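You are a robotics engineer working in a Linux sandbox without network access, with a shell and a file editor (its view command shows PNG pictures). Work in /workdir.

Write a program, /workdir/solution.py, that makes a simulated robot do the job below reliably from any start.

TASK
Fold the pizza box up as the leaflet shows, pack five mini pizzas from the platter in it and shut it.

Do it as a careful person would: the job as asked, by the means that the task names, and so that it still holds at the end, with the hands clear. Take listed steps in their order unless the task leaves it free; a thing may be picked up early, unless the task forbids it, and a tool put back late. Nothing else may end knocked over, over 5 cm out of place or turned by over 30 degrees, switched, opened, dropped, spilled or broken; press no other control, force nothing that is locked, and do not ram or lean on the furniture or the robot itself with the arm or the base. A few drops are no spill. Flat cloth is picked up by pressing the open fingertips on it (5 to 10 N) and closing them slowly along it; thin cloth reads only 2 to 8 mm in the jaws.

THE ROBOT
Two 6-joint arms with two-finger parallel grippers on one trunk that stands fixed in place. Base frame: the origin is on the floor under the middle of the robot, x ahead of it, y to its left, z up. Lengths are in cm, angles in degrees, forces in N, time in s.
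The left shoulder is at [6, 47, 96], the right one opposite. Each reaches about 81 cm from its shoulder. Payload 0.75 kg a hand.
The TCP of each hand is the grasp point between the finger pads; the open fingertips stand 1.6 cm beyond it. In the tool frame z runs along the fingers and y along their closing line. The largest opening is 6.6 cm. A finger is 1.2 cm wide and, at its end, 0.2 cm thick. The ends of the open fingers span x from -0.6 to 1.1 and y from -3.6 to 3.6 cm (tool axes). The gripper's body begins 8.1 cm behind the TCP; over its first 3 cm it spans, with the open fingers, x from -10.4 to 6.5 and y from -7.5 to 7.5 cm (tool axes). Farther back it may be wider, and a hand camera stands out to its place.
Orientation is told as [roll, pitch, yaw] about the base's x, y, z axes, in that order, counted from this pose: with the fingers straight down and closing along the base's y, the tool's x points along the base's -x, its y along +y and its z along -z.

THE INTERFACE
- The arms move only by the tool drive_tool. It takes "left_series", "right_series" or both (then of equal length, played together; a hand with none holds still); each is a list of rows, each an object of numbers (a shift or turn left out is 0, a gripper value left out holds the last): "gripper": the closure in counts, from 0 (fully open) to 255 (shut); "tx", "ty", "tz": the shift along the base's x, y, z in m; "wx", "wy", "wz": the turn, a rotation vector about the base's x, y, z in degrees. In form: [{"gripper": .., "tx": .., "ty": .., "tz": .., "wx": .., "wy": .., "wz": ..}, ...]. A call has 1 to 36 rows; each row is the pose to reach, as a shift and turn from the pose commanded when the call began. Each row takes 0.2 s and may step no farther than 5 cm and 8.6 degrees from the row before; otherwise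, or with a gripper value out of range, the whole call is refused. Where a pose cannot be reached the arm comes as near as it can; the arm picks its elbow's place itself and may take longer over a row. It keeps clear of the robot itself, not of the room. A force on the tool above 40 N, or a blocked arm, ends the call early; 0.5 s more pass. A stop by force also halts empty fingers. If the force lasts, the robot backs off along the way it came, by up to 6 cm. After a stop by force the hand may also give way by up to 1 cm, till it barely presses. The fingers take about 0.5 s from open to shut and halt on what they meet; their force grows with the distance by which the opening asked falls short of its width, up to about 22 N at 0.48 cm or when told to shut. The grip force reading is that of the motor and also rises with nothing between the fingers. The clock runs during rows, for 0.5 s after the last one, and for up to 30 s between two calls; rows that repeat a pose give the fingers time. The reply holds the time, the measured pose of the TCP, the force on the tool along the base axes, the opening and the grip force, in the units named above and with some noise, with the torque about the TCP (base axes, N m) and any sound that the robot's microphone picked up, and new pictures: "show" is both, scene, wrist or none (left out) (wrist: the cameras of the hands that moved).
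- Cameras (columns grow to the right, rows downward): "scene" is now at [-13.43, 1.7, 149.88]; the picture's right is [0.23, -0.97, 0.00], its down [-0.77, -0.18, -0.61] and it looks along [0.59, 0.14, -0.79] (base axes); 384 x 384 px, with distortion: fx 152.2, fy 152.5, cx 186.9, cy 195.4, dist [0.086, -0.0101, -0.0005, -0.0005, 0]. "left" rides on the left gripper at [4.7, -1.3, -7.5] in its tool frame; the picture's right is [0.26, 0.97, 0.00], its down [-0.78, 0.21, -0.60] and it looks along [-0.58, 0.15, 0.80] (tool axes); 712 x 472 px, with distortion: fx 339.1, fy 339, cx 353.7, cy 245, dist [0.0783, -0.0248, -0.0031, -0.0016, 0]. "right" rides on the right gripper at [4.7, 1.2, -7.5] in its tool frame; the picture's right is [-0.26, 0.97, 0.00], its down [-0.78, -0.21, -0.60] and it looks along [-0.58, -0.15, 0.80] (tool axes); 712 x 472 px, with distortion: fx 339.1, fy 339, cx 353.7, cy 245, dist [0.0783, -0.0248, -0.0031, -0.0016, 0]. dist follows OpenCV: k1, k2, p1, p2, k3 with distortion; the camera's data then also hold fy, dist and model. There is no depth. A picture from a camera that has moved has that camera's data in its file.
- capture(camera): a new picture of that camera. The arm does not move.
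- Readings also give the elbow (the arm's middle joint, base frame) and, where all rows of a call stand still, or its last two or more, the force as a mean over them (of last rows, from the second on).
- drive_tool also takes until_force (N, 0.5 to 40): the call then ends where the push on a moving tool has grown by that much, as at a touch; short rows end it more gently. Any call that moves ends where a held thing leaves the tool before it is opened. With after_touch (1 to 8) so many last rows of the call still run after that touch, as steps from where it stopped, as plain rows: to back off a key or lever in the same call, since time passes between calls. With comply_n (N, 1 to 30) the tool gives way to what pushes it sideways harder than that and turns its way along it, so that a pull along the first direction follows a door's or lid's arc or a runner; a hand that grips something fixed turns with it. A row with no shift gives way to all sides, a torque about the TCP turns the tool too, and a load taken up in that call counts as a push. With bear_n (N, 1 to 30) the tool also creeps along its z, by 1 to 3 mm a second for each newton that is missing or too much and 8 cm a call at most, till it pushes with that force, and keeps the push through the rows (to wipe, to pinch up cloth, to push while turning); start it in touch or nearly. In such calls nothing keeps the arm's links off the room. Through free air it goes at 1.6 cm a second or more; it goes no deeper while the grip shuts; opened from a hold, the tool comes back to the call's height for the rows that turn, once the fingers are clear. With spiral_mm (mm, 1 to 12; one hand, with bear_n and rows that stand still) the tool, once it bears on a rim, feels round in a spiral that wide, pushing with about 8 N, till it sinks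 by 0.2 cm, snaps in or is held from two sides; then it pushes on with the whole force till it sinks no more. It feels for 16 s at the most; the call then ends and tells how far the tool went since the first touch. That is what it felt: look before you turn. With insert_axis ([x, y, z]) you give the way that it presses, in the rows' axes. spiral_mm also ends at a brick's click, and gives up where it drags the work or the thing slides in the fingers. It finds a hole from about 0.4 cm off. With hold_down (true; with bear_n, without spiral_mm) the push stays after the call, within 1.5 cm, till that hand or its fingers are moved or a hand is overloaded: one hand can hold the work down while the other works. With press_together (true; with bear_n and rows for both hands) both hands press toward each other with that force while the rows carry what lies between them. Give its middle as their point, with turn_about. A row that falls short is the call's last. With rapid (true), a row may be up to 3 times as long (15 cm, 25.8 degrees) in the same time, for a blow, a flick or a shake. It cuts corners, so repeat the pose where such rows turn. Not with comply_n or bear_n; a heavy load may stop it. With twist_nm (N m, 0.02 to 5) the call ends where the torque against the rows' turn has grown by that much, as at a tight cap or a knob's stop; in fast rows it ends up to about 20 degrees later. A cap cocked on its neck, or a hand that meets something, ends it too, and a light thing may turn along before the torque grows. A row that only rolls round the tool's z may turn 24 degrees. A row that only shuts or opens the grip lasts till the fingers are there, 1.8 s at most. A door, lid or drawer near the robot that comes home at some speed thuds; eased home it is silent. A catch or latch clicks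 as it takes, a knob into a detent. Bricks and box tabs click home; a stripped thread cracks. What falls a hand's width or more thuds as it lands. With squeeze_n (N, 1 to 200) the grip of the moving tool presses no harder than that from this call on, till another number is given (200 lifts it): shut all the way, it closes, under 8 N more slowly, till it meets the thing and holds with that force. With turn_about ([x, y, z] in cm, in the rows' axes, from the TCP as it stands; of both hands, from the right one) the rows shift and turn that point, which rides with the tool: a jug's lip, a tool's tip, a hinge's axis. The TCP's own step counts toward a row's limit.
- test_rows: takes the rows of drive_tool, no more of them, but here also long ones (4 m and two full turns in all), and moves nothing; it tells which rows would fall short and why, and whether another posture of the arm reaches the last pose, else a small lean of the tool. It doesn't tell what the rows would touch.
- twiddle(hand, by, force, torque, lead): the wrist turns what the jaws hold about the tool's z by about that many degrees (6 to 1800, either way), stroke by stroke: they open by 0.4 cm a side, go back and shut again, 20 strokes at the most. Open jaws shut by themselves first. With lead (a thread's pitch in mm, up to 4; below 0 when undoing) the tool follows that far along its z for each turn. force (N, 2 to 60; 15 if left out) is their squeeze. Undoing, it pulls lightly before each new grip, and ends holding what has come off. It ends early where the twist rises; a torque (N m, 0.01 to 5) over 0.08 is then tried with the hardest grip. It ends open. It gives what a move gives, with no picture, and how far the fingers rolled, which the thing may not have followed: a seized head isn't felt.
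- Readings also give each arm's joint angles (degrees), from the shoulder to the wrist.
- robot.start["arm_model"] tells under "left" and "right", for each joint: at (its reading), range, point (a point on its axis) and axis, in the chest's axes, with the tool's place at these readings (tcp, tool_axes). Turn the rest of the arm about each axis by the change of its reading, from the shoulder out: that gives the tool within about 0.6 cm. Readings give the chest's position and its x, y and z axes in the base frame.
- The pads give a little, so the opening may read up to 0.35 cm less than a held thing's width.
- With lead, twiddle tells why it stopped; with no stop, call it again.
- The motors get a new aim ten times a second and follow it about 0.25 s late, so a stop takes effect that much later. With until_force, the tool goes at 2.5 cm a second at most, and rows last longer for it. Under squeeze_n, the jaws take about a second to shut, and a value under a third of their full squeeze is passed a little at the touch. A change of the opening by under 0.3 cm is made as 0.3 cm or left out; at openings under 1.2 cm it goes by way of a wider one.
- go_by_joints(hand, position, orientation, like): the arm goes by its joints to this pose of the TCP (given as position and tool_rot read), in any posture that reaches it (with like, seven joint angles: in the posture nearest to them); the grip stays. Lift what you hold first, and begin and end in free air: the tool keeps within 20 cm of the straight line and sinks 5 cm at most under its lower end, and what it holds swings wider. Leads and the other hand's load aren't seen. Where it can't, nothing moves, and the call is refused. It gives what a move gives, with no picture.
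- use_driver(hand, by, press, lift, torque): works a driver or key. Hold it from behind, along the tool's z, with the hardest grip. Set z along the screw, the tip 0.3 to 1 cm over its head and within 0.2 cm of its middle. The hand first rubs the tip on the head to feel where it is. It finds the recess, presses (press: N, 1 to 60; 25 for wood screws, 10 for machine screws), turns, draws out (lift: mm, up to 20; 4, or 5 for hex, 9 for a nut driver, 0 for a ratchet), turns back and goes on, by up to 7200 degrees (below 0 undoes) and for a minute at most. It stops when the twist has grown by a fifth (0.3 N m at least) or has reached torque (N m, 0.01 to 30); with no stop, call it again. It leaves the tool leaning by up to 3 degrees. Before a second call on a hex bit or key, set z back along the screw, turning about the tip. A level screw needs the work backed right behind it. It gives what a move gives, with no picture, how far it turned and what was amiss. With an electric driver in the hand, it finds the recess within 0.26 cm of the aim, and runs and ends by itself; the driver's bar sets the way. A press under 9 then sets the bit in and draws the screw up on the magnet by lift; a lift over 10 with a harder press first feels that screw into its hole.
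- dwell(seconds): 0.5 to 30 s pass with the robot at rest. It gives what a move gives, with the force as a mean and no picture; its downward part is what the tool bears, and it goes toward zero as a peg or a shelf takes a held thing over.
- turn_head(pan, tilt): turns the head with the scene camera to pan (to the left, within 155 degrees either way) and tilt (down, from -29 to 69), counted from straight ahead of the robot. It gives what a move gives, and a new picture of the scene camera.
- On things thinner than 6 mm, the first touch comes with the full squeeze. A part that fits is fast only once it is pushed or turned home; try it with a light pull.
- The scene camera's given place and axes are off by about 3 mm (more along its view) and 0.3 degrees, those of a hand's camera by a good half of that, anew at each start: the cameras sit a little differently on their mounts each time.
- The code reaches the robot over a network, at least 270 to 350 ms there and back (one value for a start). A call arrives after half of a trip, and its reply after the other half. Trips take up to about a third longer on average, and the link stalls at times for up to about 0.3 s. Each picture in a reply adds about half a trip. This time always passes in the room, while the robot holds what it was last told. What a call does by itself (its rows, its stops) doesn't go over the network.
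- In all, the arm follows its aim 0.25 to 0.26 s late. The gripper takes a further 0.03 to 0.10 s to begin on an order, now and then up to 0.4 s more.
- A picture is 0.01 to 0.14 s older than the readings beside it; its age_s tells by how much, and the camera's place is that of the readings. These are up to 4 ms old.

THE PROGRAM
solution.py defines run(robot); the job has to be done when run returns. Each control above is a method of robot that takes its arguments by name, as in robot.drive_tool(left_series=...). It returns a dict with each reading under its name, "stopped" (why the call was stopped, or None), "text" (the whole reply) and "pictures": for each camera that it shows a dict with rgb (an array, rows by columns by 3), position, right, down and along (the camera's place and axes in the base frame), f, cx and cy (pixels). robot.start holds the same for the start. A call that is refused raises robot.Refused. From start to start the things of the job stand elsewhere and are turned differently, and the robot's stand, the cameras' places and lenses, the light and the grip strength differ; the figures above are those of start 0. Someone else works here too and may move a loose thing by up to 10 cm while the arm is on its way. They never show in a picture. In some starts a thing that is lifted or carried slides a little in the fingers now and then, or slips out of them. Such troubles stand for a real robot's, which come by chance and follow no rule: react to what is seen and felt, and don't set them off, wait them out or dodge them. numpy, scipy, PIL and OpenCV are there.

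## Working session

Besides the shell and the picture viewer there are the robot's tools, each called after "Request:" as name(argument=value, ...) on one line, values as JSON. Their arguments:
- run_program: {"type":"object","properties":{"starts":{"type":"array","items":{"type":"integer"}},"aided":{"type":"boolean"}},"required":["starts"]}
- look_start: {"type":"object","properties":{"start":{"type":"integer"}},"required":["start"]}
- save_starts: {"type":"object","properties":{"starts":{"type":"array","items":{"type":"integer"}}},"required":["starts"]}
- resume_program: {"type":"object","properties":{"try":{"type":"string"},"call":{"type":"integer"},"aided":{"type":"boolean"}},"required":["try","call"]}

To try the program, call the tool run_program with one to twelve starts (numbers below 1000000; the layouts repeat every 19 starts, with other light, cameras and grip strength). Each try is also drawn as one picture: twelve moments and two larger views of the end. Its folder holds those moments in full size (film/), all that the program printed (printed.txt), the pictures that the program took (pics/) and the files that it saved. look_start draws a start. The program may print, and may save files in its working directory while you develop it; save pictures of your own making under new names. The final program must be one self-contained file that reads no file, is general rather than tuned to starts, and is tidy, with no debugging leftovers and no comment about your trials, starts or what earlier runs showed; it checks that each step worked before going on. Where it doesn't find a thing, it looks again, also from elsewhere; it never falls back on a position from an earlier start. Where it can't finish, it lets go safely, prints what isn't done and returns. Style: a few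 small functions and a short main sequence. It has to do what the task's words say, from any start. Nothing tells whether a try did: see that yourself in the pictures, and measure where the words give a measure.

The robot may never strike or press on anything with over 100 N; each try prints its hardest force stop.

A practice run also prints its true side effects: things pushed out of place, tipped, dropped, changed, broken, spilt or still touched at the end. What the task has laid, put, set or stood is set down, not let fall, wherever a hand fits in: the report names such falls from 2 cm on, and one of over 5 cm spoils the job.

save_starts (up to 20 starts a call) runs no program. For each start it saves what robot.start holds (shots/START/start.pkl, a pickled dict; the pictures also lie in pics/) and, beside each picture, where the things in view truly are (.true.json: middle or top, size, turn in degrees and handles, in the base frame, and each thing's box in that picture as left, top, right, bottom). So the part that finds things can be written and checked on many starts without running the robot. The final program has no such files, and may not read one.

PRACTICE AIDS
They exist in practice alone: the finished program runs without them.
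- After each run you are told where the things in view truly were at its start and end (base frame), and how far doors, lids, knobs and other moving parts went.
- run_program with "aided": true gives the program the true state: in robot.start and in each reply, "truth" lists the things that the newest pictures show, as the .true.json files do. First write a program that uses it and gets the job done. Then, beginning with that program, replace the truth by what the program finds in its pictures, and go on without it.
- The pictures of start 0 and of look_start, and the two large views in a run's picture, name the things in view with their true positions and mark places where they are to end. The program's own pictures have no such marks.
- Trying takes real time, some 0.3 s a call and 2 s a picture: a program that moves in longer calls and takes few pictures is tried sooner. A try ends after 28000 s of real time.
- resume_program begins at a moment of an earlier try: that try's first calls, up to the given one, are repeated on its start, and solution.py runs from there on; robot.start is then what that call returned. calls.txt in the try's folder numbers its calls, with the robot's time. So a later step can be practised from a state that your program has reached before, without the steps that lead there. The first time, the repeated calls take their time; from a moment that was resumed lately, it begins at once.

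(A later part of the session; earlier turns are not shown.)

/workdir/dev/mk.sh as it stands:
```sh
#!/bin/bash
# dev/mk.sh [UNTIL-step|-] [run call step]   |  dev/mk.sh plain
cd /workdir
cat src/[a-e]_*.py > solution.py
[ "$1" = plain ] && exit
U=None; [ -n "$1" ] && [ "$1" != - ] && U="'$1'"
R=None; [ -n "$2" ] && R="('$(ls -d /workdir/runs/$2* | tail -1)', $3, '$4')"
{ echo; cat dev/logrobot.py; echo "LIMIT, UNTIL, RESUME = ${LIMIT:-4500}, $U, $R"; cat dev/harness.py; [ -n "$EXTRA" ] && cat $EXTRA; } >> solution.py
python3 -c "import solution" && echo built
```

```bash
cd /workdir; cat src/a_arm.py
```

```text
"""Fold a pizza box from its flat blank, pack five mini pizzas in it and shut it.

Lengths are in cm, forces in N, angles in degrees; joint vectors are in radians.
The box's own axes are u (across), v (from the front wall to the lid) and z (up).
"""
import cv2
import numpy as np
from scipy.optimize import least_squares
from scipy.spatial.transform import Rotation

UP = np.array([0.0, 0.0, 1.0])
NO_PUSH = np.zeros(3)


class Trouble(Exception):
    """A step did not go as planned."""


class OutOfReach(Trouble):
    """An arm cannot follow a movement."""


# ---------------------------------------------------------------- rotations

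def rz(a):
    c, s = np.cos(a), np.sin(a)
    return np.array([[c, -s, 0], [s, c, 0], [0, 0, 1.0]])


def ry(a):
    c, s = np.cos(a), np.sin(a)
    return np.array([[c, 0, s], [0, 1.0, 0], [-s, 0, c]])


def rotvec(turn):
    return Rotation.from_matrix(turn).as_rotvec()


def rotation(vector):
    return Rotation.from_rotvec(vector).as_matrix()


def cos_sin(degrees):
    return np.cos(np.radians(degrees)), np.sin(np.radians(degrees))


def heading(v):
    return np.degrees(np.arctan2(v[1], v[0]))


def wrapped(degrees):
    return (degrees + 180) % 360 - 180


def steps(first, last, size):
    """Values after first, up to last, no more than size apart."""
    return np.linspace(first, last, int(abs(last - first) / size) + 2)[1:]


# ---------------------------------------------------------------- the arms

DOWN = np.diag([-1.0, 1.0, -1.0])
OPEN = 6.6
TIP = 1.6
UPPER_ARM, FOREARM, HAND, ELBOW_BEND = 30.594, 30.0, 19.97, np.radians(11.31)
LIMITS = np.radians([[-175, 175], [-104, 70], [26, 178], [-175, 175], [-105, 126], [-175, 175]])
GIVE = np.radians([0.75, 0.15, 0.15, 0.8, 0.4, 0.0]) / 100
ERROR_SIZE = np.r_[np.radians([1, 1, 1, 2.5, 2.5, 2.5]), [0.2] * 3, np.radians([0.2, 0.2, 0.2, 0.1, 0.5])]


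def pointing(azimuth, tilt, roll=0.0):
    """Tool axes with the fingers leaning by tilt from straight down toward azimuth."""
    return rz(np.radians(azimuth)) @ ry(-np.radians(tilt)) @ rz(np.radians(roll)) @ DOWN


class Arm:
    """Kinematics of one arm, with the errors of its readings and the sag of its soft joints.

    error holds six joint offsets, the shift and turn of the hand camera, and two bends under weight.
    """

    def __init__(self, name, reply):
        self.name, self.sign = name, 1.0 if name == 'right' else -1.0
        self.shoulder = np.array([6.0, -47.0 * self.sign, 96.0])
        self.error, self.softness, self.lags = np.zeros(14), np.ones((2, 6)), []
        self.gap = OPEN
        self.read(reply)
        self.halt()

    def read(self, reply):
        rough = np.radians(np.delete(reply[self.name + '_joint angles'], 2))
        axes = Rotation.from_euler('xyz', reply[self.name + '_tool_rot'], degrees=True).as_matrix() @ DOWN
        fine = self.inverse(np.array(reply[self.name + '_position']), axes, rough)
        self.q = rough if fine is None or np.abs(fine - rough).max() > 0.02 else fine
        self.width = reply[self.name + '_grip_width']

    def halt(self):
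        """Take the present place as the goal; the commanded pose is then known only roughly."""
        self.goal, self.way, self.push, self.adrift = self.q.copy(), np.zeros(6), NO_PUSH, True
        self.command = self.forward(self.q + self.lead(self.q))

    def chain(self, q):
        """TCP, tool axes, and the axis and place of each joint."""
        s = self.sign
        waist = rz(s * q[0])
        elbow = self.shoulder + waist @ ry(q[1] + ELBOW_BEND)[:, 2] * UPPER_ARM
        fore = waist @ ry(q[1] + q[2])
        wrist = elbow + fore[:, 2] * FOREARM
        rolled = fore @ rz(s * q[3])
        axes = rolled @ ry(q[4]) @ rz(s * q[5])
        hinges = np.array([s * UP, waist[:, 1], waist[:, 1], s * fore[:, 2], rolled[:, 1], s * axes[:, 2]])
        return wrist + axes[:, 2] * HAND, axes, hinges, np.array([self.shoulder] * 2 + [elbow] + [wrist] * 3)

    def forward(self, q):
        return self.chain(q)[:2]

    def inverse(self, p, axes, near):
        w = p - axes[:, 2] * HAND - self.shoulder
        span = np.linalg.norm(w)
        if span > UPPER_ARM + FOREARM - 0.05:
            return None
        waist = np.arctan2(w[1], w[0])
        elbow = np.arccos(np.clip((span ** 2 - UPPER_ARM ** 2 - FOREARM ** 2) / (2 * UPPER_ARM * FOREARM), -1, 1))
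        upper = np.arctan2(np.hypot(w[0], w[1]), w[2]) - np.arctan2(FOREARM * np.sin(elbow), UPPER_ARM + FOREARM * np.cos(elbow))
        m = (rz(waist) @ ry(upper + elbow)).T @ axes
        rolls, pitch = np.arctan2([m[1, 2], m[2, 1]], [m[0, 2], -m[2, 0]]), np.arccos(np.clip(m[2, 2], -1, 1))
        postures = []
        for flip in (0, 1):
            a, b = self.sign * ((rolls + flip * np.pi + np.pi) % (2 * np.pi) - np.pi)
            postures.append(np.array([self.sign * waist, upper - ELBOW_BEND, elbow + ELBOW_BEND, a, pitch * (1 - 2 * flip), b]))
        return postures[0] if near is None else min(postures, key=lambda q: np.abs(q - near).sum())

    def weight(self, q):
        """Torque of the arm's own weight at each joint, in N m."""
        _, axes, hinges, places = self.chain(q)
        torque = np.zeros(6)
        for mass, centre, joints in ((0.8, (places[1] + places[2]) / 2, 2), (0.9, places[2] * 0.45 + places[3] * 0.55, 3),
                                     (0.75, places[3] + axes[:, 2] * 8, 6)):
            arm = centre - places
            torque[:joints] += mass * 0.0981 * (hinges[:, 1] * arm[:, 0] - hinges[:, 0] * arm[:, 1])[:joints]
        return torque

    def offset(self, q):
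        """True joint angles less their readings."""
        torque = self.weight(q)
        return self.error[:6] + [0, 0, self.error[12] * (torque[2] - 3.3), 0, self.error[13] * torque[4], 0]

    def pose(self, q):
        """The true TCP and tool axes at the readings q."""
        return self.forward(q + self.offset(q))

    def solve(self, p, axes, near=None):
        """The readings at which the tool truly has this pose."""
        q = self.inverse(p, axes, near)
        if q is None or np.any(q < LIMITS[:, 0]) or np.any(q > LIMITS[:, 1]):
            raise OutOfReach('the %s hand cannot reach %s' % (self.name, np.round(p)))
        return q - self.offset(q)

    def camera(self, picture, q):
        """The true axes and place of the hand camera in a picture taken at the readings q."""
        (p0, axes0), (p1, axes1), (axes, eye) = self.forward(q), self.pose(q), camera_of(picture)
        return axes1 @ rotation(self.error[9:12]) @ axes0.T @ axes, p1 + axes1 @ (axes0.T @ (eye - p0) + self.error[6:9])

    def sag_and_friction(self, q):
        torque = self.weight(q)
        return np.radians([-0.148 * torque * [0, 1, 1, 0, 0, 0],
                           self.way * (np.abs(torque) * [0, 0.112, 0.125, 0, 0, 0] + [0.1, 0, 0, 0.2, 0.19, 0.2])])

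    def lead(self, q):
        """How far the command has to run ahead for the joints to come to rest at q."""
        return (self.sag_and_friction(q) * self.softness).sum(0)

    def strain(self, q, push):
        """The further lead that makes the fingertips push with this force."""
        p, axes, hinges, places = self.chain(q)
        return GIVE * (np.cross(hinges, p + axes[:, 2] * TIP - places) @ push)

    def learn_softness(self):
        """Refit the sag and friction of shoulder and elbow from a free move that has just ended."""
        self.lags.append((self.sag_and_friction(self.goal), self.inverse(*self.command, self.goal) - self.q))
        for j in (1, 2):
            model = np.array([parts[:, j] for parts, _ in self.lags]) / np.radians(0.2)
            found = np.array([lag[j] for _, lag in self.lags]) / np.radians(0.2)
            self.softness[:, j] = np.linalg.solve(model.T @ model + 25 * np.eye(2), model.T @ found + 25)

    def aim(self, q, gap, push):
        """Make q the goal; gives the pose and gap to command for it."""
        strain = self.strain(q, push)
        moved = q + strain - self.goal - self.strain(self.goal, self.push)
        self.way = np.clip(self.way + moved / np.radians(0.12), -1, 1)
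        if push[2] < -9:
            self.way[1:3] = np.sign(strain[1:3])
        self.goal, self.push, self.gap = q, push, gap
        return (*self.forward(q + self.lead(q) + strain), self.gap)

    def line(self, row, poses, step=1.0, turn=5.0):
        """A plan of rows (joints, gap, push) from a row along straight lines through poses (TCP, axes, gap, push)."""
        q, _, push0 = row
        (p0, axes0), plan = self.pose(q), []
        for p, axes, gap, push in poses:
            spin = rotvec(axes @ axes0.T)
            count = max(np.linalg.norm(p - p0) / step, np.linalg.norm(push - push0) / 8, np.degrees(np.linalg.norm(spin)) / turn)
            for s in np.linspace(0, 1, int(count - 0.02) + 2)[1:]:
                before, q = q, self.solve(p0 + (p - p0) * s, rotation(spin * s) @ axes0, q)
                if np.abs(q - before).max() > 0.5:
                    raise OutOfReach('the %s wrist would flip near %s' % (self.name, np.round(p)))
                plan.append((q, gap, push0 + (push - push0) * s))
            p0, axes0, push0 = p, axes, push
        return plan

    def swing(self, q1, gap):
        """A plan of rows that turns all joints evenly to q1, in a low arch."""
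        q0 = self.goal
        poses = [self.forward(q0 + (q1 - q0) * s) for s in np.linspace(0, 1, 11)]
        count = 10 * max(max(np.linalg.norm(a[0] - b[0]) / 2.8, np.degrees(np.linalg.norm(rotvec(a[1] @ b[1].T))) / 6)
                         for a, b in zip(poses, poses[1:]))
        arch = np.array([0, -min(0.006 * count, 0.06), 0, 0, 0, 0])
        return [(q0 + (q1 - q0) * s + arch * np.sin(np.pi * s), gap, NO_PUSH) for s in np.linspace(0, 1, int(count) + 2)[1:]]


class Rig:
    """Sends plans to the robot and keeps track of what each arm was told."""

    def __init__(self, robot):
        self.robot, self.heard = robot, ''
        self.arms = self.left, self.right = Arm('left', robot.start), Arm('right', robot.start)

    def note(self, reply):
        for arm in self.arms:
            arm.read(reply)
        self.heard += ''.join(line for line in reply['text'].split('\n') if line.startswith('heard'))
        return reply

    def restate(self, arm, like):
        """Command the arm's pose anew, in full, after the robot has changed it."""
        p, axes = arm.command
        self.note(self.robot.go_by_joints(hand=arm.name, position=p.tolist(), like=np.insert(np.degrees(like), 2, 0).tolist(),
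                                          orientation=Rotation.from_matrix(axes @ DOWN).as_euler('xyz', degrees=True).tolist()))
        arm.adrift = False

    def fly(self, arm, q, gap):
        """Go through free air to the joints q."""
        self.play(arm, arm.swing(q, gap))
        if arm.adrift or np.abs(arm.q - q).max() > 0.35:
            self.restate(arm, q)

    def play(self, arm, plan, **options):
        """Play a plan of one arm; gives the last reply. Card that springs from the fingers is no reason to give up."""
        rows = self.spaced(arm.command, [arm.aim(*row) for row in plan])
        for _ in range(len(rows) // 36 + 8):
            reply = self.note(self.robot.drive_tool(**{arm.name + '_series': [self.row(arm, *row) for row in rows[:36]]}, **options))
            stop = reply['stopped']
            if stop and 'left the tool' not in stop:
                for each in self.arms:
                    each.halt()
                raise Trouble(stop)
            done = min(int(stop.split('row ')[1].split()[0]) if stop else 36, len(rows))
            arm.command, rows = rows[done - 1][:2], rows[done:]
            arm.adrift |= 'out of reach' in reply['text']
            for each in self.arms if stop else ():
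                self.restate(each, each.q)
            if not rows:
                return reply
        raise Trouble('the move kept being stopped')

    @staticmethod
    def spaced(was, rows):
        """The poses to command, with more put in where one row would step too far."""
        spaced = []
        for p, axes, gap in rows:
            shift, spin = p - was[0], rotvec(axes @ was[1].T)
            count = int(max(np.linalg.norm(shift) / 4.8, np.linalg.norm(spin) / 0.145))
            spaced += [(was[0] + shift * s, rotation(spin * s) @ was[1], gap) for s in np.linspace(0, 1, count + 2)[1:]]
            was = p, axes
        return spaced

    @staticmethod
    def row(arm, p, axes, gap):
        values = np.clip(255 * (1 - gap / OPEN), 0, 255), *(p - arm.command[0]) / 100, *np.degrees(rotvec(axes @ arm.command[1].T))
        return dict(zip(('gripper', 'tx', 'ty', 'tz', 'wx', 'wy', 'wz'), map(float, values)))
```

```bash
cd /workdir; cat src/d_bench.py; cat dev/harness.py dev/x_lib.py; cat tmp/once.py
```

```text
# ---------------------------------------------------------------- the robot at the table

HEAD_AIMS = (5, 55), (-20, 58), (30, 58)
MIDDLE = np.array([0, 8.0, 0])
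NEAREST_X, FARTHEST_X = 27, 64
SHOVES = ('flap', (13.15, 28, 0), np.array([0, -12.0, 0])), ('front', (9.25, -18.3, 0), np.array([0, 24.0, 0]))


class Bench:
    """Does movements, and keeps its idea of the box up to date."""

    def __init__(self, robot):
        self.robot, self.rig = robot, Rig(robot)
        self.left, self.right = self.rig.arms
        self.box, self.home, self.guesses = Box([40, 10, TABLE], 0), None, [{}]
        self.todo = {arm: [] for arm in self.rig.arms}

    def azimuth(self, arm, point):
        """The direction from a shoulder to a point, both in the box's axes."""
        return heading(point - self.box.local(arm.shoulder))

    def plan(self, arm, stages):
        p, axes, gap, _ = self.box.hand(stages[0][0][0])
        plans, row = [], (arm.solve(p, axes), gap, NO_PUSH)
        for poses, step, turn, options in stages:
            plans.append((arm.line(row, map(self.box.hand, poses), step, turn), options))
            row = plans[-1][0][-1]
        return plans

    def begin(self, arm, movements):
        """Fly to the start of the first of these movements that the arm can follow to its end."""
        self.finish(arm)
        for stages in movements:
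            try:
                self.todo[arm] = self.plan(arm, stages)
            except OutOfReach:
                continue
            return self.rig.fly(arm, *self.todo[arm][0][0][0][:2])
        raise OutOfReach("out of the %s hand's reach" % arm.name)

    def go_on(self, arm, count=1):
        """Play the next stages of the arm's movement."""
        for _ in range(count):
            plan, options = self.todo[arm].pop(0)
            reply = self.rig.play(arm, plan, **options)
        return reply

    def go_until(self, arm, done):
        """Play no more stages than it takes, and then the last one."""
        for _ in self.todo[arm][:-1]:
            if not done():
                self.go_on(arm)
        del self.todo[arm][:-1]
        self.finish(arm)

    def finish(self, arm):
        return self.go_on(arm, len(self.todo[arm])) if self.todo[arm] else None

    def do(self, arm, movements):
        self.begin(arm, movements)
        return self.finish(arm)

    def hold(self, arm, v, force, tilt):
        """Hold the base down with one hand, until that hand is given something else to do."""
        point = np.array([0, v, CARD])
        if not self.todo[arm]:
            self.begin(arm, (pressing(point, pointing(self.azimuth(arm, point) + 10 * arm.sign, tilt + more), force) for more in (0, 5, 10, 15)))
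            self.go_on(arm)

    def park(self, *arms):
        for arm in arms:
            self.finish(arm)
            q = arm.solve(np.array([30, -32 * arm.sign, 102]), DOWN)
            if np.abs(q - arm.goal).max() > 0.1 or arm.adrift:
                self.rig.fly(arm, q, OPEN)

    def let_go(self):
        """Give up the present movements: open both hands and lift them straight up."""
        for arm in self.rig.arms:
            self.todo[arm], (p, axes) = [], arm.pose(arm.goal)
            lifts = [0.3] * 4 + list(steps(0.3, max(TABLE + 15 - p[2], 1), 3))
            for count in range(len(lifts), 0, -1):
                try:
                    plan = arm.line((arm.goal, OPEN, NO_PUSH), [(p + UP * h, axes, OPEN, NO_PUSH) for h in lifts[:count]], 1.5)
                    self.rig.play(arm, plan, squeeze_n=200)
                    break
                except Trouble:
                    continue

    def photograph(self, arm, poses):
        """A picture of the hand camera from the first of these poses that the arm reaches."""
        return self.do(arm, ([stage(p, show='wrist')] for p in poses))['pictures'][arm.name]

    def view(self, arm, target, distance, tilt=20, swing=0):
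        """A view of a point of the box, just ahead of the fingertips."""
        azimuth = self.azimuth(arm, target) + swing
        picture = self.photograph(arm, (pose(target, pointing(azimuth, tilt + more), [-2, 0, distance], OPEN) for more in (0, 10, 20, -10)))
        return View(picture, *arm.camera(picture, arm.q))

    def overview(self, attempt=0):
        """A view of the whole table from the head."""
        pan, tilt = HEAD_AIMS[attempt % len(HEAD_AIMS)]
        picture = self.robot.turn_head(pan=pan, tilt=tilt)['pictures']['scene']
        return View(picture, *camera_of(picture))

    def expect(self, *guesses):
        """Note how creases may be after the next movement: each guess gives for some a likely, lowest and highest angle."""
        self.guesses = guesses

    def guessed(self, guess):
        return self.box.but(angles={name: likely for name, (likely, _, _) in guess.items()})

    def look(self, arm, target, distance=18, tilt=20):
        """Measure the box's place, and the creases that may have moved, with a hand camera."""
        for farther, swing in ((0, 0), (6, -20 * arm.sign), (4, 20 * arm.sign)):
            view = self.view(arm, np.array(target, float), distance + farther, tilt, swing)
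            fit = max((track(view, self.guessed(guess), {name: angles[1:] for name, angles in guess.items()}) for guess in self.guesses),
                      key=lambda fit: fit.count)
            if fit.good:
                self.box, self.guesses = fit.box, [{}]
                return view
        raise Trouble('the box is not where it was')

    def search(self, turn, within):
        """Find the box roughly with the head camera, turned and shifted by no more than this."""
        self.park(*self.rig.arms)
        for attempt in range(len(HEAD_AIMS)):
            view = self.overview(attempt)
            box = find_box(view, self.guessed(self.guesses[0]), self.box.yaw + np.arange(-turn, turn, 3), within)
            if box:
                self.box = Box(box.place, box.yaw, self.box.angles)
                return view
        raise Trouble('the box is nowhere to be seen')

    def off_home(self):
        """The shift, in the box's axes, and the turn that would bring the box to its place."""
        return flat(self.box.local(self.home.world(MIDDLE)) - MIDDLE), wrapped(self.home.yaw - self.box.yaw)

    def at_home(self, distance, angle):
        shift, turn = self.off_home()
        return np.linalg.norm(shift) <= distance and abs(turn) <= angle

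    def slide(self, shift):
        """Shift the box with a hand that presses on its base."""
        arm, other = self.rig.arms[::1 if self.box.angles['back'] < 8 else -1]
        spot = np.array([0, 1.0 if arm is self.left else -2.0, 0])
        azimuth = self.azimuth(arm, spot + shift / 2)
        self.park(other)
        self.do(arm, (dragging([spot, spot + shift * 1.15], pointing(azimuth, tilt)) for tilt in (12, 20, 28, 35)))
        self.box = self.box.but(self.box.axes @ shift)
        self.look(arm, spot, 22)

    def swing(self, turn):
        """Turn the box by shoving one of its ends sideways; gives whether a hand had room for that."""
        for name, edge, pivot in SHOVES:
            side = np.sign(turn * (edge[1] - pivot[1]))
            edge = np.array(edge) * [side, 1, 1]
            points = [edge + ACROSS * side * 1.8] + [pivot + rz(np.radians(a)) @ (edge - pivot) for a in np.linspace(0, turn, 5)]
            places = self.box.world(points)
            if self.box.angles[name] < 10 and NEAREST_X < places[:, 0].min() and places[:, 0].max() < FARTHEST_X:
                arm, other = sorted(self.rig.arms, key=lambda arm: np.linalg.norm(places[0] - arm.shoulder))
                azimuth = self.azimuth(arm, np.mean(points, 0))
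                self.park(other)
                self.do(arm, (shoving(points, pointing(azimuth, tilt)) for tilt in (5, 15, 25, 35)))
                self.box = self.box.but(self.box.axes @ (pivot - rz(np.radians(turn)) @ pivot), turn)
                self.look(arm, MIDDLE, 22)
                return True
        return False

    def nudge_home(self, angle):
        shift, turn = self.off_home()
        if abs(turn) <= angle or np.linalg.norm(shift) > 6 or not self.swing(np.clip(turn, -16, 16)):
            self.slide(shift)

    def move_box(self, home, distance, angle):
        """Give the box a new place and bring it there."""
        self.home = home
        self.insist('slide the box into place', lambda: self.at_home(distance, angle), lambda _: self.nudge_home(angle), 10, False)

    def insist(self, aim, done, action, tries=4, at_home=True):
        """Repeat an action till it has had its effect. A box that has strayed is slid back first; after trouble it is sought anew."""
        for attempt in range(tries):
            if done():
                return
            try:
                if at_home and not self.at_home(3, 12):
                    self.move_box(self.home, 1.5, 12)
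                    self.park(*self.rig.arms)
                action(attempt)
            except Trouble as trouble:
                print('Trying again to %s: %s' % (aim, trouble))
                self.let_go()
                self.search(45, 16)
                self.look(self.left, MIDDLE / 2, 24)
                self.park(self.left)
        if not done():
            raise Trouble('could not ' + aim)


# ---------------------------------------------------------------- getting ready

SHOTS = (0, 14, 19, 15, 0), (6, 8, 14, 10, 60), (-6, 6, 14, 20, -50), (3, 2, 9, 35, 15), (2, 10, 12, 5, 110), (-3, 10, 16, 25, -20)
WORK_X, PACK_X = 41.5, 40.5
SINK = 0.04


def take_shots(bench, arm):
    """Pictures of the flat blank with the wrist in many postures."""
    shots, end = [], np.sign(bench.box.local(arm.shoulder)[1])
    for u, v, height, tilt, roll in SHOTS:
        point = np.array([u, v * end, height])
        axes = (pointing(bench.azimuth(arm, point), tilt + more, -roll * arm.sign) for more in (0, 10, 20, 30))
        try:
            picture = bench.photograph(arm, (pose(point, a, np.zeros(3), OPEN) for a in axes))
        except OutOfReach:
            continue
        shots.append((arm, arm.q, picture))
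        arm.learn_softness()
    bench.park(arm)
    return shots


def touch_blank(bench, arm):
    """The arm's readings with its fingertips on the flat blank."""
    point = np.array([0, 13 * np.sign(bench.box.local(arm.shoulder)[1]), 0])
    bench.begin(arm, (pressing(point, pointing(bench.azimuth(arm, point), tilt), 8) for tilt in (5, 15, 25, 35)))
    bench.go_on(arm)
    touch = arm, arm.q
    bench.park(arm)
    return touch


def fit_arms(arms, sights, touches, box):
    """Set the arms' errors so that all sights and touches of the box agree; gives the box and each sight's misfit."""
    def placed(x):
        return Box(box.place + x[:3], box.yaw + x[3])

    def misfits(x):
        moved = placed(x)
        for arm, error in zip(arms, x[4:].reshape(len(arms), -1)):
            arm.error = error
        for arm, q, picture, fit in sights:
            axes, eye = arm.camera(picture, q)
            turn = rotvec(box.axes @ moved.axes.T @ axes @ fit.view.axes.T)
            spread = fit.covariance[:6, :6] + np.diag([np.radians(0.08)] * 3 + [0.04] * 3) ** 2
            yield np.linalg.solve(np.linalg.cholesky(spread), np.r_[turn, box.world(moved.local(eye)) - fit.view.eye] - fit.nudge)
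        for p, axes in (arm.pose(q) for arm, q in touches):
            yield [(moved.local(p + axes @ lowest(axes, 0))[2] - CARD + SINK) / 0.04]

    size = np.r_[2, 2, 0.4, 6, np.tile(ERROR_SIZE, len(arms))]
    best = least_squares(lambda x: np.concatenate([*misfits(x), x / size]), np.zeros(len(size)), loss='soft_l1', f_scale=2.5,
                         x_scale=size, max_nfev=25).x
    return placed(best), [np.sqrt(np.mean(np.square(miss))) for miss in misfits(best)]


def calibrate(bench, arms):
    """Learn how far the hands truly are from their readings, with the blank as a target."""
    for _ in range(3):
        shots = [shot for arm in arms for shot in take_shots(bench, arm)]
        for camera, reaches in (((4, 1.5), (50, 30, 16, 8, 5, 4)), ((2, 1), (24, 12, 6, 4))):
            sights = [(arm, q, picture, Fit(View(picture, *arm.camera(picture, q)), bench.box, camera, (0.001, 0.001), {}, reaches))
                      for arm, q, picture in shots]
            sights, target = [sight for sight in sights if sight[3].count >= 30], bench.box
            bench.box, misfit = fit_arms(arms, sights, [], target)
        if all(sum(sight[0] is arm and miss < 2 for sight, miss in zip(sights, misfit)) >= 5 for arm in arms):
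            bench.box, _ = fit_arms(arms, sights, [touch_blank(bench, arm) for arm in arms], target)
            return
        bench.search(45, 16)
    raise Trouble('could not get a steady sight of the blank')


def free_place(view, box, x, front, first_y):
    """A square pose of the box, as near to the right hand as the platter allows; front is how far its end reaches."""
    cells = np.dstack([GRID, np.full(GRID.shape[:2], box.place[2])])[card_map(view) > 0]
    others = cells[~covers(box, view.eye, cells, 2.5)]
    for y in np.arange(first_y, first_y + 12):
        ahead = others - [x, y, 0]
        if np.sum((np.abs(ahead[:, 0]) < 12) & (ahead[:, 1] > -front - 3) & (ahead[:, 1] < 0)) < 6:
            break
    return Box([x, y, box.place[2]], 0, box.angles)


def lay_out(bench):
    """Find the blank and lay it where both hands can work on it."""
    view = bench.search(180, 60)
    goal = free_place(view, bench.box, WORK_X, 20.2, 6)
    calibrate(bench, bench.rig.arms)
    bench.move_box(goal, 1, 3)
    bench.park(*bench.rig.arms)


# ================================================================ DEV HARNESS
import pickle, traceback, sys
np.set_printoptions(precision=2, suppress=True, linewidth=200)
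SHORT = {'left side': 'side-', 'right side': 'side+', 'left front ear': 'front ear-', 'right front ear': 'front ear+', 'left back ear': 'back ear-', 'right back ear': 'back ear+',
         'front wall': 'front', 'wall top': 'top', 'inner wall': 'inner', 'back wall': 'back', 'lid': 'lid', 'lid flap': 'flap', 'left lid wing': 'wing-', 'right lid wing': 'wing+'}
def _ab(n): return n.replace('front ear', 'fe').replace('back ear', 'be')
_plain_run = run
_out = []
def print(*a, **k):
    import builtins
    if not _out: _out.append(open('dev.txt', 'w'))
    builtins.print(*a, file=_out[0], flush=True)
    if str(a[0]).startswith(('END', 'Stopped', 'Traceback')): builtins.print(*a)
def run(robot):
    log = Log(robot, LIMIT); base = RESUME[1] if RESUME else 0; last = {}
    put0 = log.put
    def put(name, kw, rep):
        last['rep'] = rep; put0(name, kw, rep)
        if rep.get('stopped') or 'heard' in rep.get('text', '') or 'out of reach' in rep.get('text', ''):
            print('  #%d %s' % (base + log.n - 1, rep.get('stopped') or ''), *[l[:120] for l in rep['text'].split('\n') if 'heard' in l or 'out of reach' in l])
    log.put = put
    def truth():
        T = last['rep'].get('truth') or []
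        b = [np.array([*t['centre'][:2], t['yaw']]) for t in T if t['name'] == 'pizza box']
        return (b[0] if b else None), {SHORT[t['name'][10:]]: t['now'] for t in T if t['name'][10:] in SHORT}
    def state(bench):
        return dict(arms=[dict(vars(a)) for a in bench.rig.arms], heard=bench.rig.heard, todo=[bench.todo[a] for a in bench.rig.arms],
                    boxes=[b and (b.place, b.yaw, b.angles) for b in (bench.box, bench.home)], guesses=bench.guesses, step=last.get('step'),
                    more={k: v for k, v in vars(bench).items() if k not in ('robot', 'rig', 'left', 'right', 'box', 'home', 'guesses', 'todo')})
    def save(bench): pickle.dump(state(bench), open('st_%03d.pkl' % (base + log.n - 1), 'wb'))
    def show(bench, what):
        b, a = truth(); box = bench.box
        err = '' if b is None else 'err %.2f %.2f %.1f' % (*(box.place[:2] - b[:2]), wrapped(box.yaw - b[2]))
        pairs = ['%s %.0f/%s' % (_ab(n), v, '%.0f' % a[n] if n in a else '?') for n, v in box.angles.items()
                 if n in last.get('unsure', ()) or abs(v - a.get(n, v)) > 4]
        print('#%d %.0fs %s (%.1f %.1f %.0f) %s %s | %s' % (base + log.n - 1, last.get('clock', 0), what, *box.place[:2], box.yaw, err, last.get('fit', ''), ' '.join(pairs)), flush=True)
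        last['fit'] = ''
    def caller(): return [f.name for f in traceback.extract_stack()[:-2] if f.name not in ('<lambda>', 'insist')][-1]
    look0, search0, track0, insist0, calib0, fit0 = Bench.look, Bench.search, track, Bench.insist, calibrate, fit_arms
    def look(self, *a, **k):
        last['unsure'] = [n for g in self.guesses for n in g]
        log.note = dict(look=state(self), args=(a[0].name, a[1:]))
        try: return look0(self, *a, **k)
        finally: last['clock'] = last['rep'].get('clock', 0); show(self, caller()); save(self)
    def search(self, *a, **k):
        try: return search0(self, *a, **k)
        finally: show(self, 'search')
    def tracked(*a, **k):
        f = track0(*a, **k); last['fit'] = last.get('fit', '') + '[%d %.2f]' % (f.count, f.agreement); return f
    def calib(bench, arms):
        try: calib0(bench, arms)
        finally:
            show(bench, 'calibrated z %.2f' % bench.box.place[2]); save(bench)
            for a in arms: print('   ', a.name, np.degrees(a.error[:6]), a.error[6:9], np.degrees(a.error[9:]), a.softness[:, 1:3].ravel())
    def fitted(arms, sights, touches, box):
        before = [round(float((p + R @ lowest(R, 0))[2] - last['bench'].box.place[2] - CARD), 2) for p, R in (a.pose(q) for a, q in touches)]
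        r = fit0(arms, sights, touches, box); print('    misfit', ' '.join('%s%.1f' % (s[0].name[0], m) for s, m in zip(sights + touches, r[1])), before); return r
    Bench.look, Bench.search = look, search; globals().update(track=tracked, calibrate=calib, fit_arms=fitted)
    init0 = Bench.__init__
    def init(self, robot):
        init0(self, robot); last['bench'] = self
        if RESUME:
            s = pickle.load(open(RESUME[0] + '/st_%03d.pkl' % RESUME[1], 'rb'))
            for a, d, t in zip(self.rig.arms, s['arms'], s['todo']): vars(a).update(d); self.todo[a] = t
            self.box, self.home = [b and Box(*b) for b in s['boxes']]; self.guesses, self.rig.heard = s['guesses'], s['heard']; vars(self).update(s['more'])
    Bench.__init__ = init
    names = [s.__name__ for s in STEPS]
    first = names.index(RESUME[2]) if RESUME else 0
    def wrap(step):
        def go(bench):
            last['step'] = step.__name__; save(bench); print('== %s at #%d' % (step.__name__, base + log.n - 1), flush=True); step(bench)
        go.__name__ = step.__name__; return go
    globals()['STEPS'] = [wrap(s) for s in STEPS[first:names.index(UNTIL) + 1 if UNTIL else None]]
    try: _plain_run(log)
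    except Exception: print(traceback.format_exc())
    r = log.capture(camera='scene'); b, a = truth()
    print('END', b, ' '.join('%s %.0f' % (_ab(n), v) for n, v in a.items()))
def probe(bench, arm, what, keys, reply):
    T = reply.get('truth') or []; a = {SHORT[t['name'][10:]]: t['now'] for t in T if t['name'][10:] in SHORT}
    b = [np.array([*t['centre'][:2], t['yaw']]) for t in T if t['name'] == 'pizza box']
    p, R = arm.pose(arm.q); w = arm.width; pg, Rg = arm.pose(arm.goal)
    tips = [bench.box.local(p + R @ np.array([0.3, s * w / 2, TIP])) for s in (-1, 1)]
    print(what, *tips, 'e', (p + R[:, 2] * TIP - pg - Rg[:, 2] * TIP) @ bench.box.axes, np.round(np.degrees(rotvec(R @ Rg.T)) @ bench.box.axes, 1), 'F', np.round(np.array(reply[arm.name + '_ft_force']) @ bench.box.axes),
          'w %.2f/%.2f/%.0f' % (w, arm.gap, reply[arm.name + '_finger_force']), ' '.join('%s %.1f' % (_ab(k), a[k]) for k in keys if k in a), *b)
def stepwise(bench, arm, keys, chunk, stages=None):
    k = 0
    while bench.todo[arm]:
        plan, options = bench.todo[arm].pop(0)
        n = chunk if stages is None or k in stages else len(plan)
        for i in range(0, len(plan), n):
            probe(bench, arm, '%d.%d' % (k, i), keys, bench.rig.play(arm, plan[i:i + n], **options))
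        k += 1
_ins = Bench.insist
def _insist(self, aim, done, action, tries=4, at_home=True): return _ins(self, aim, done, action, 1 if 'roll' in aim else min(tries, 3) if 'edge' in aim else tries, at_home)
Bench.insist = _insist
```

```bash
cd /workdir
LIMIT=5400 dev/mk.sh -
```

```text
built
```

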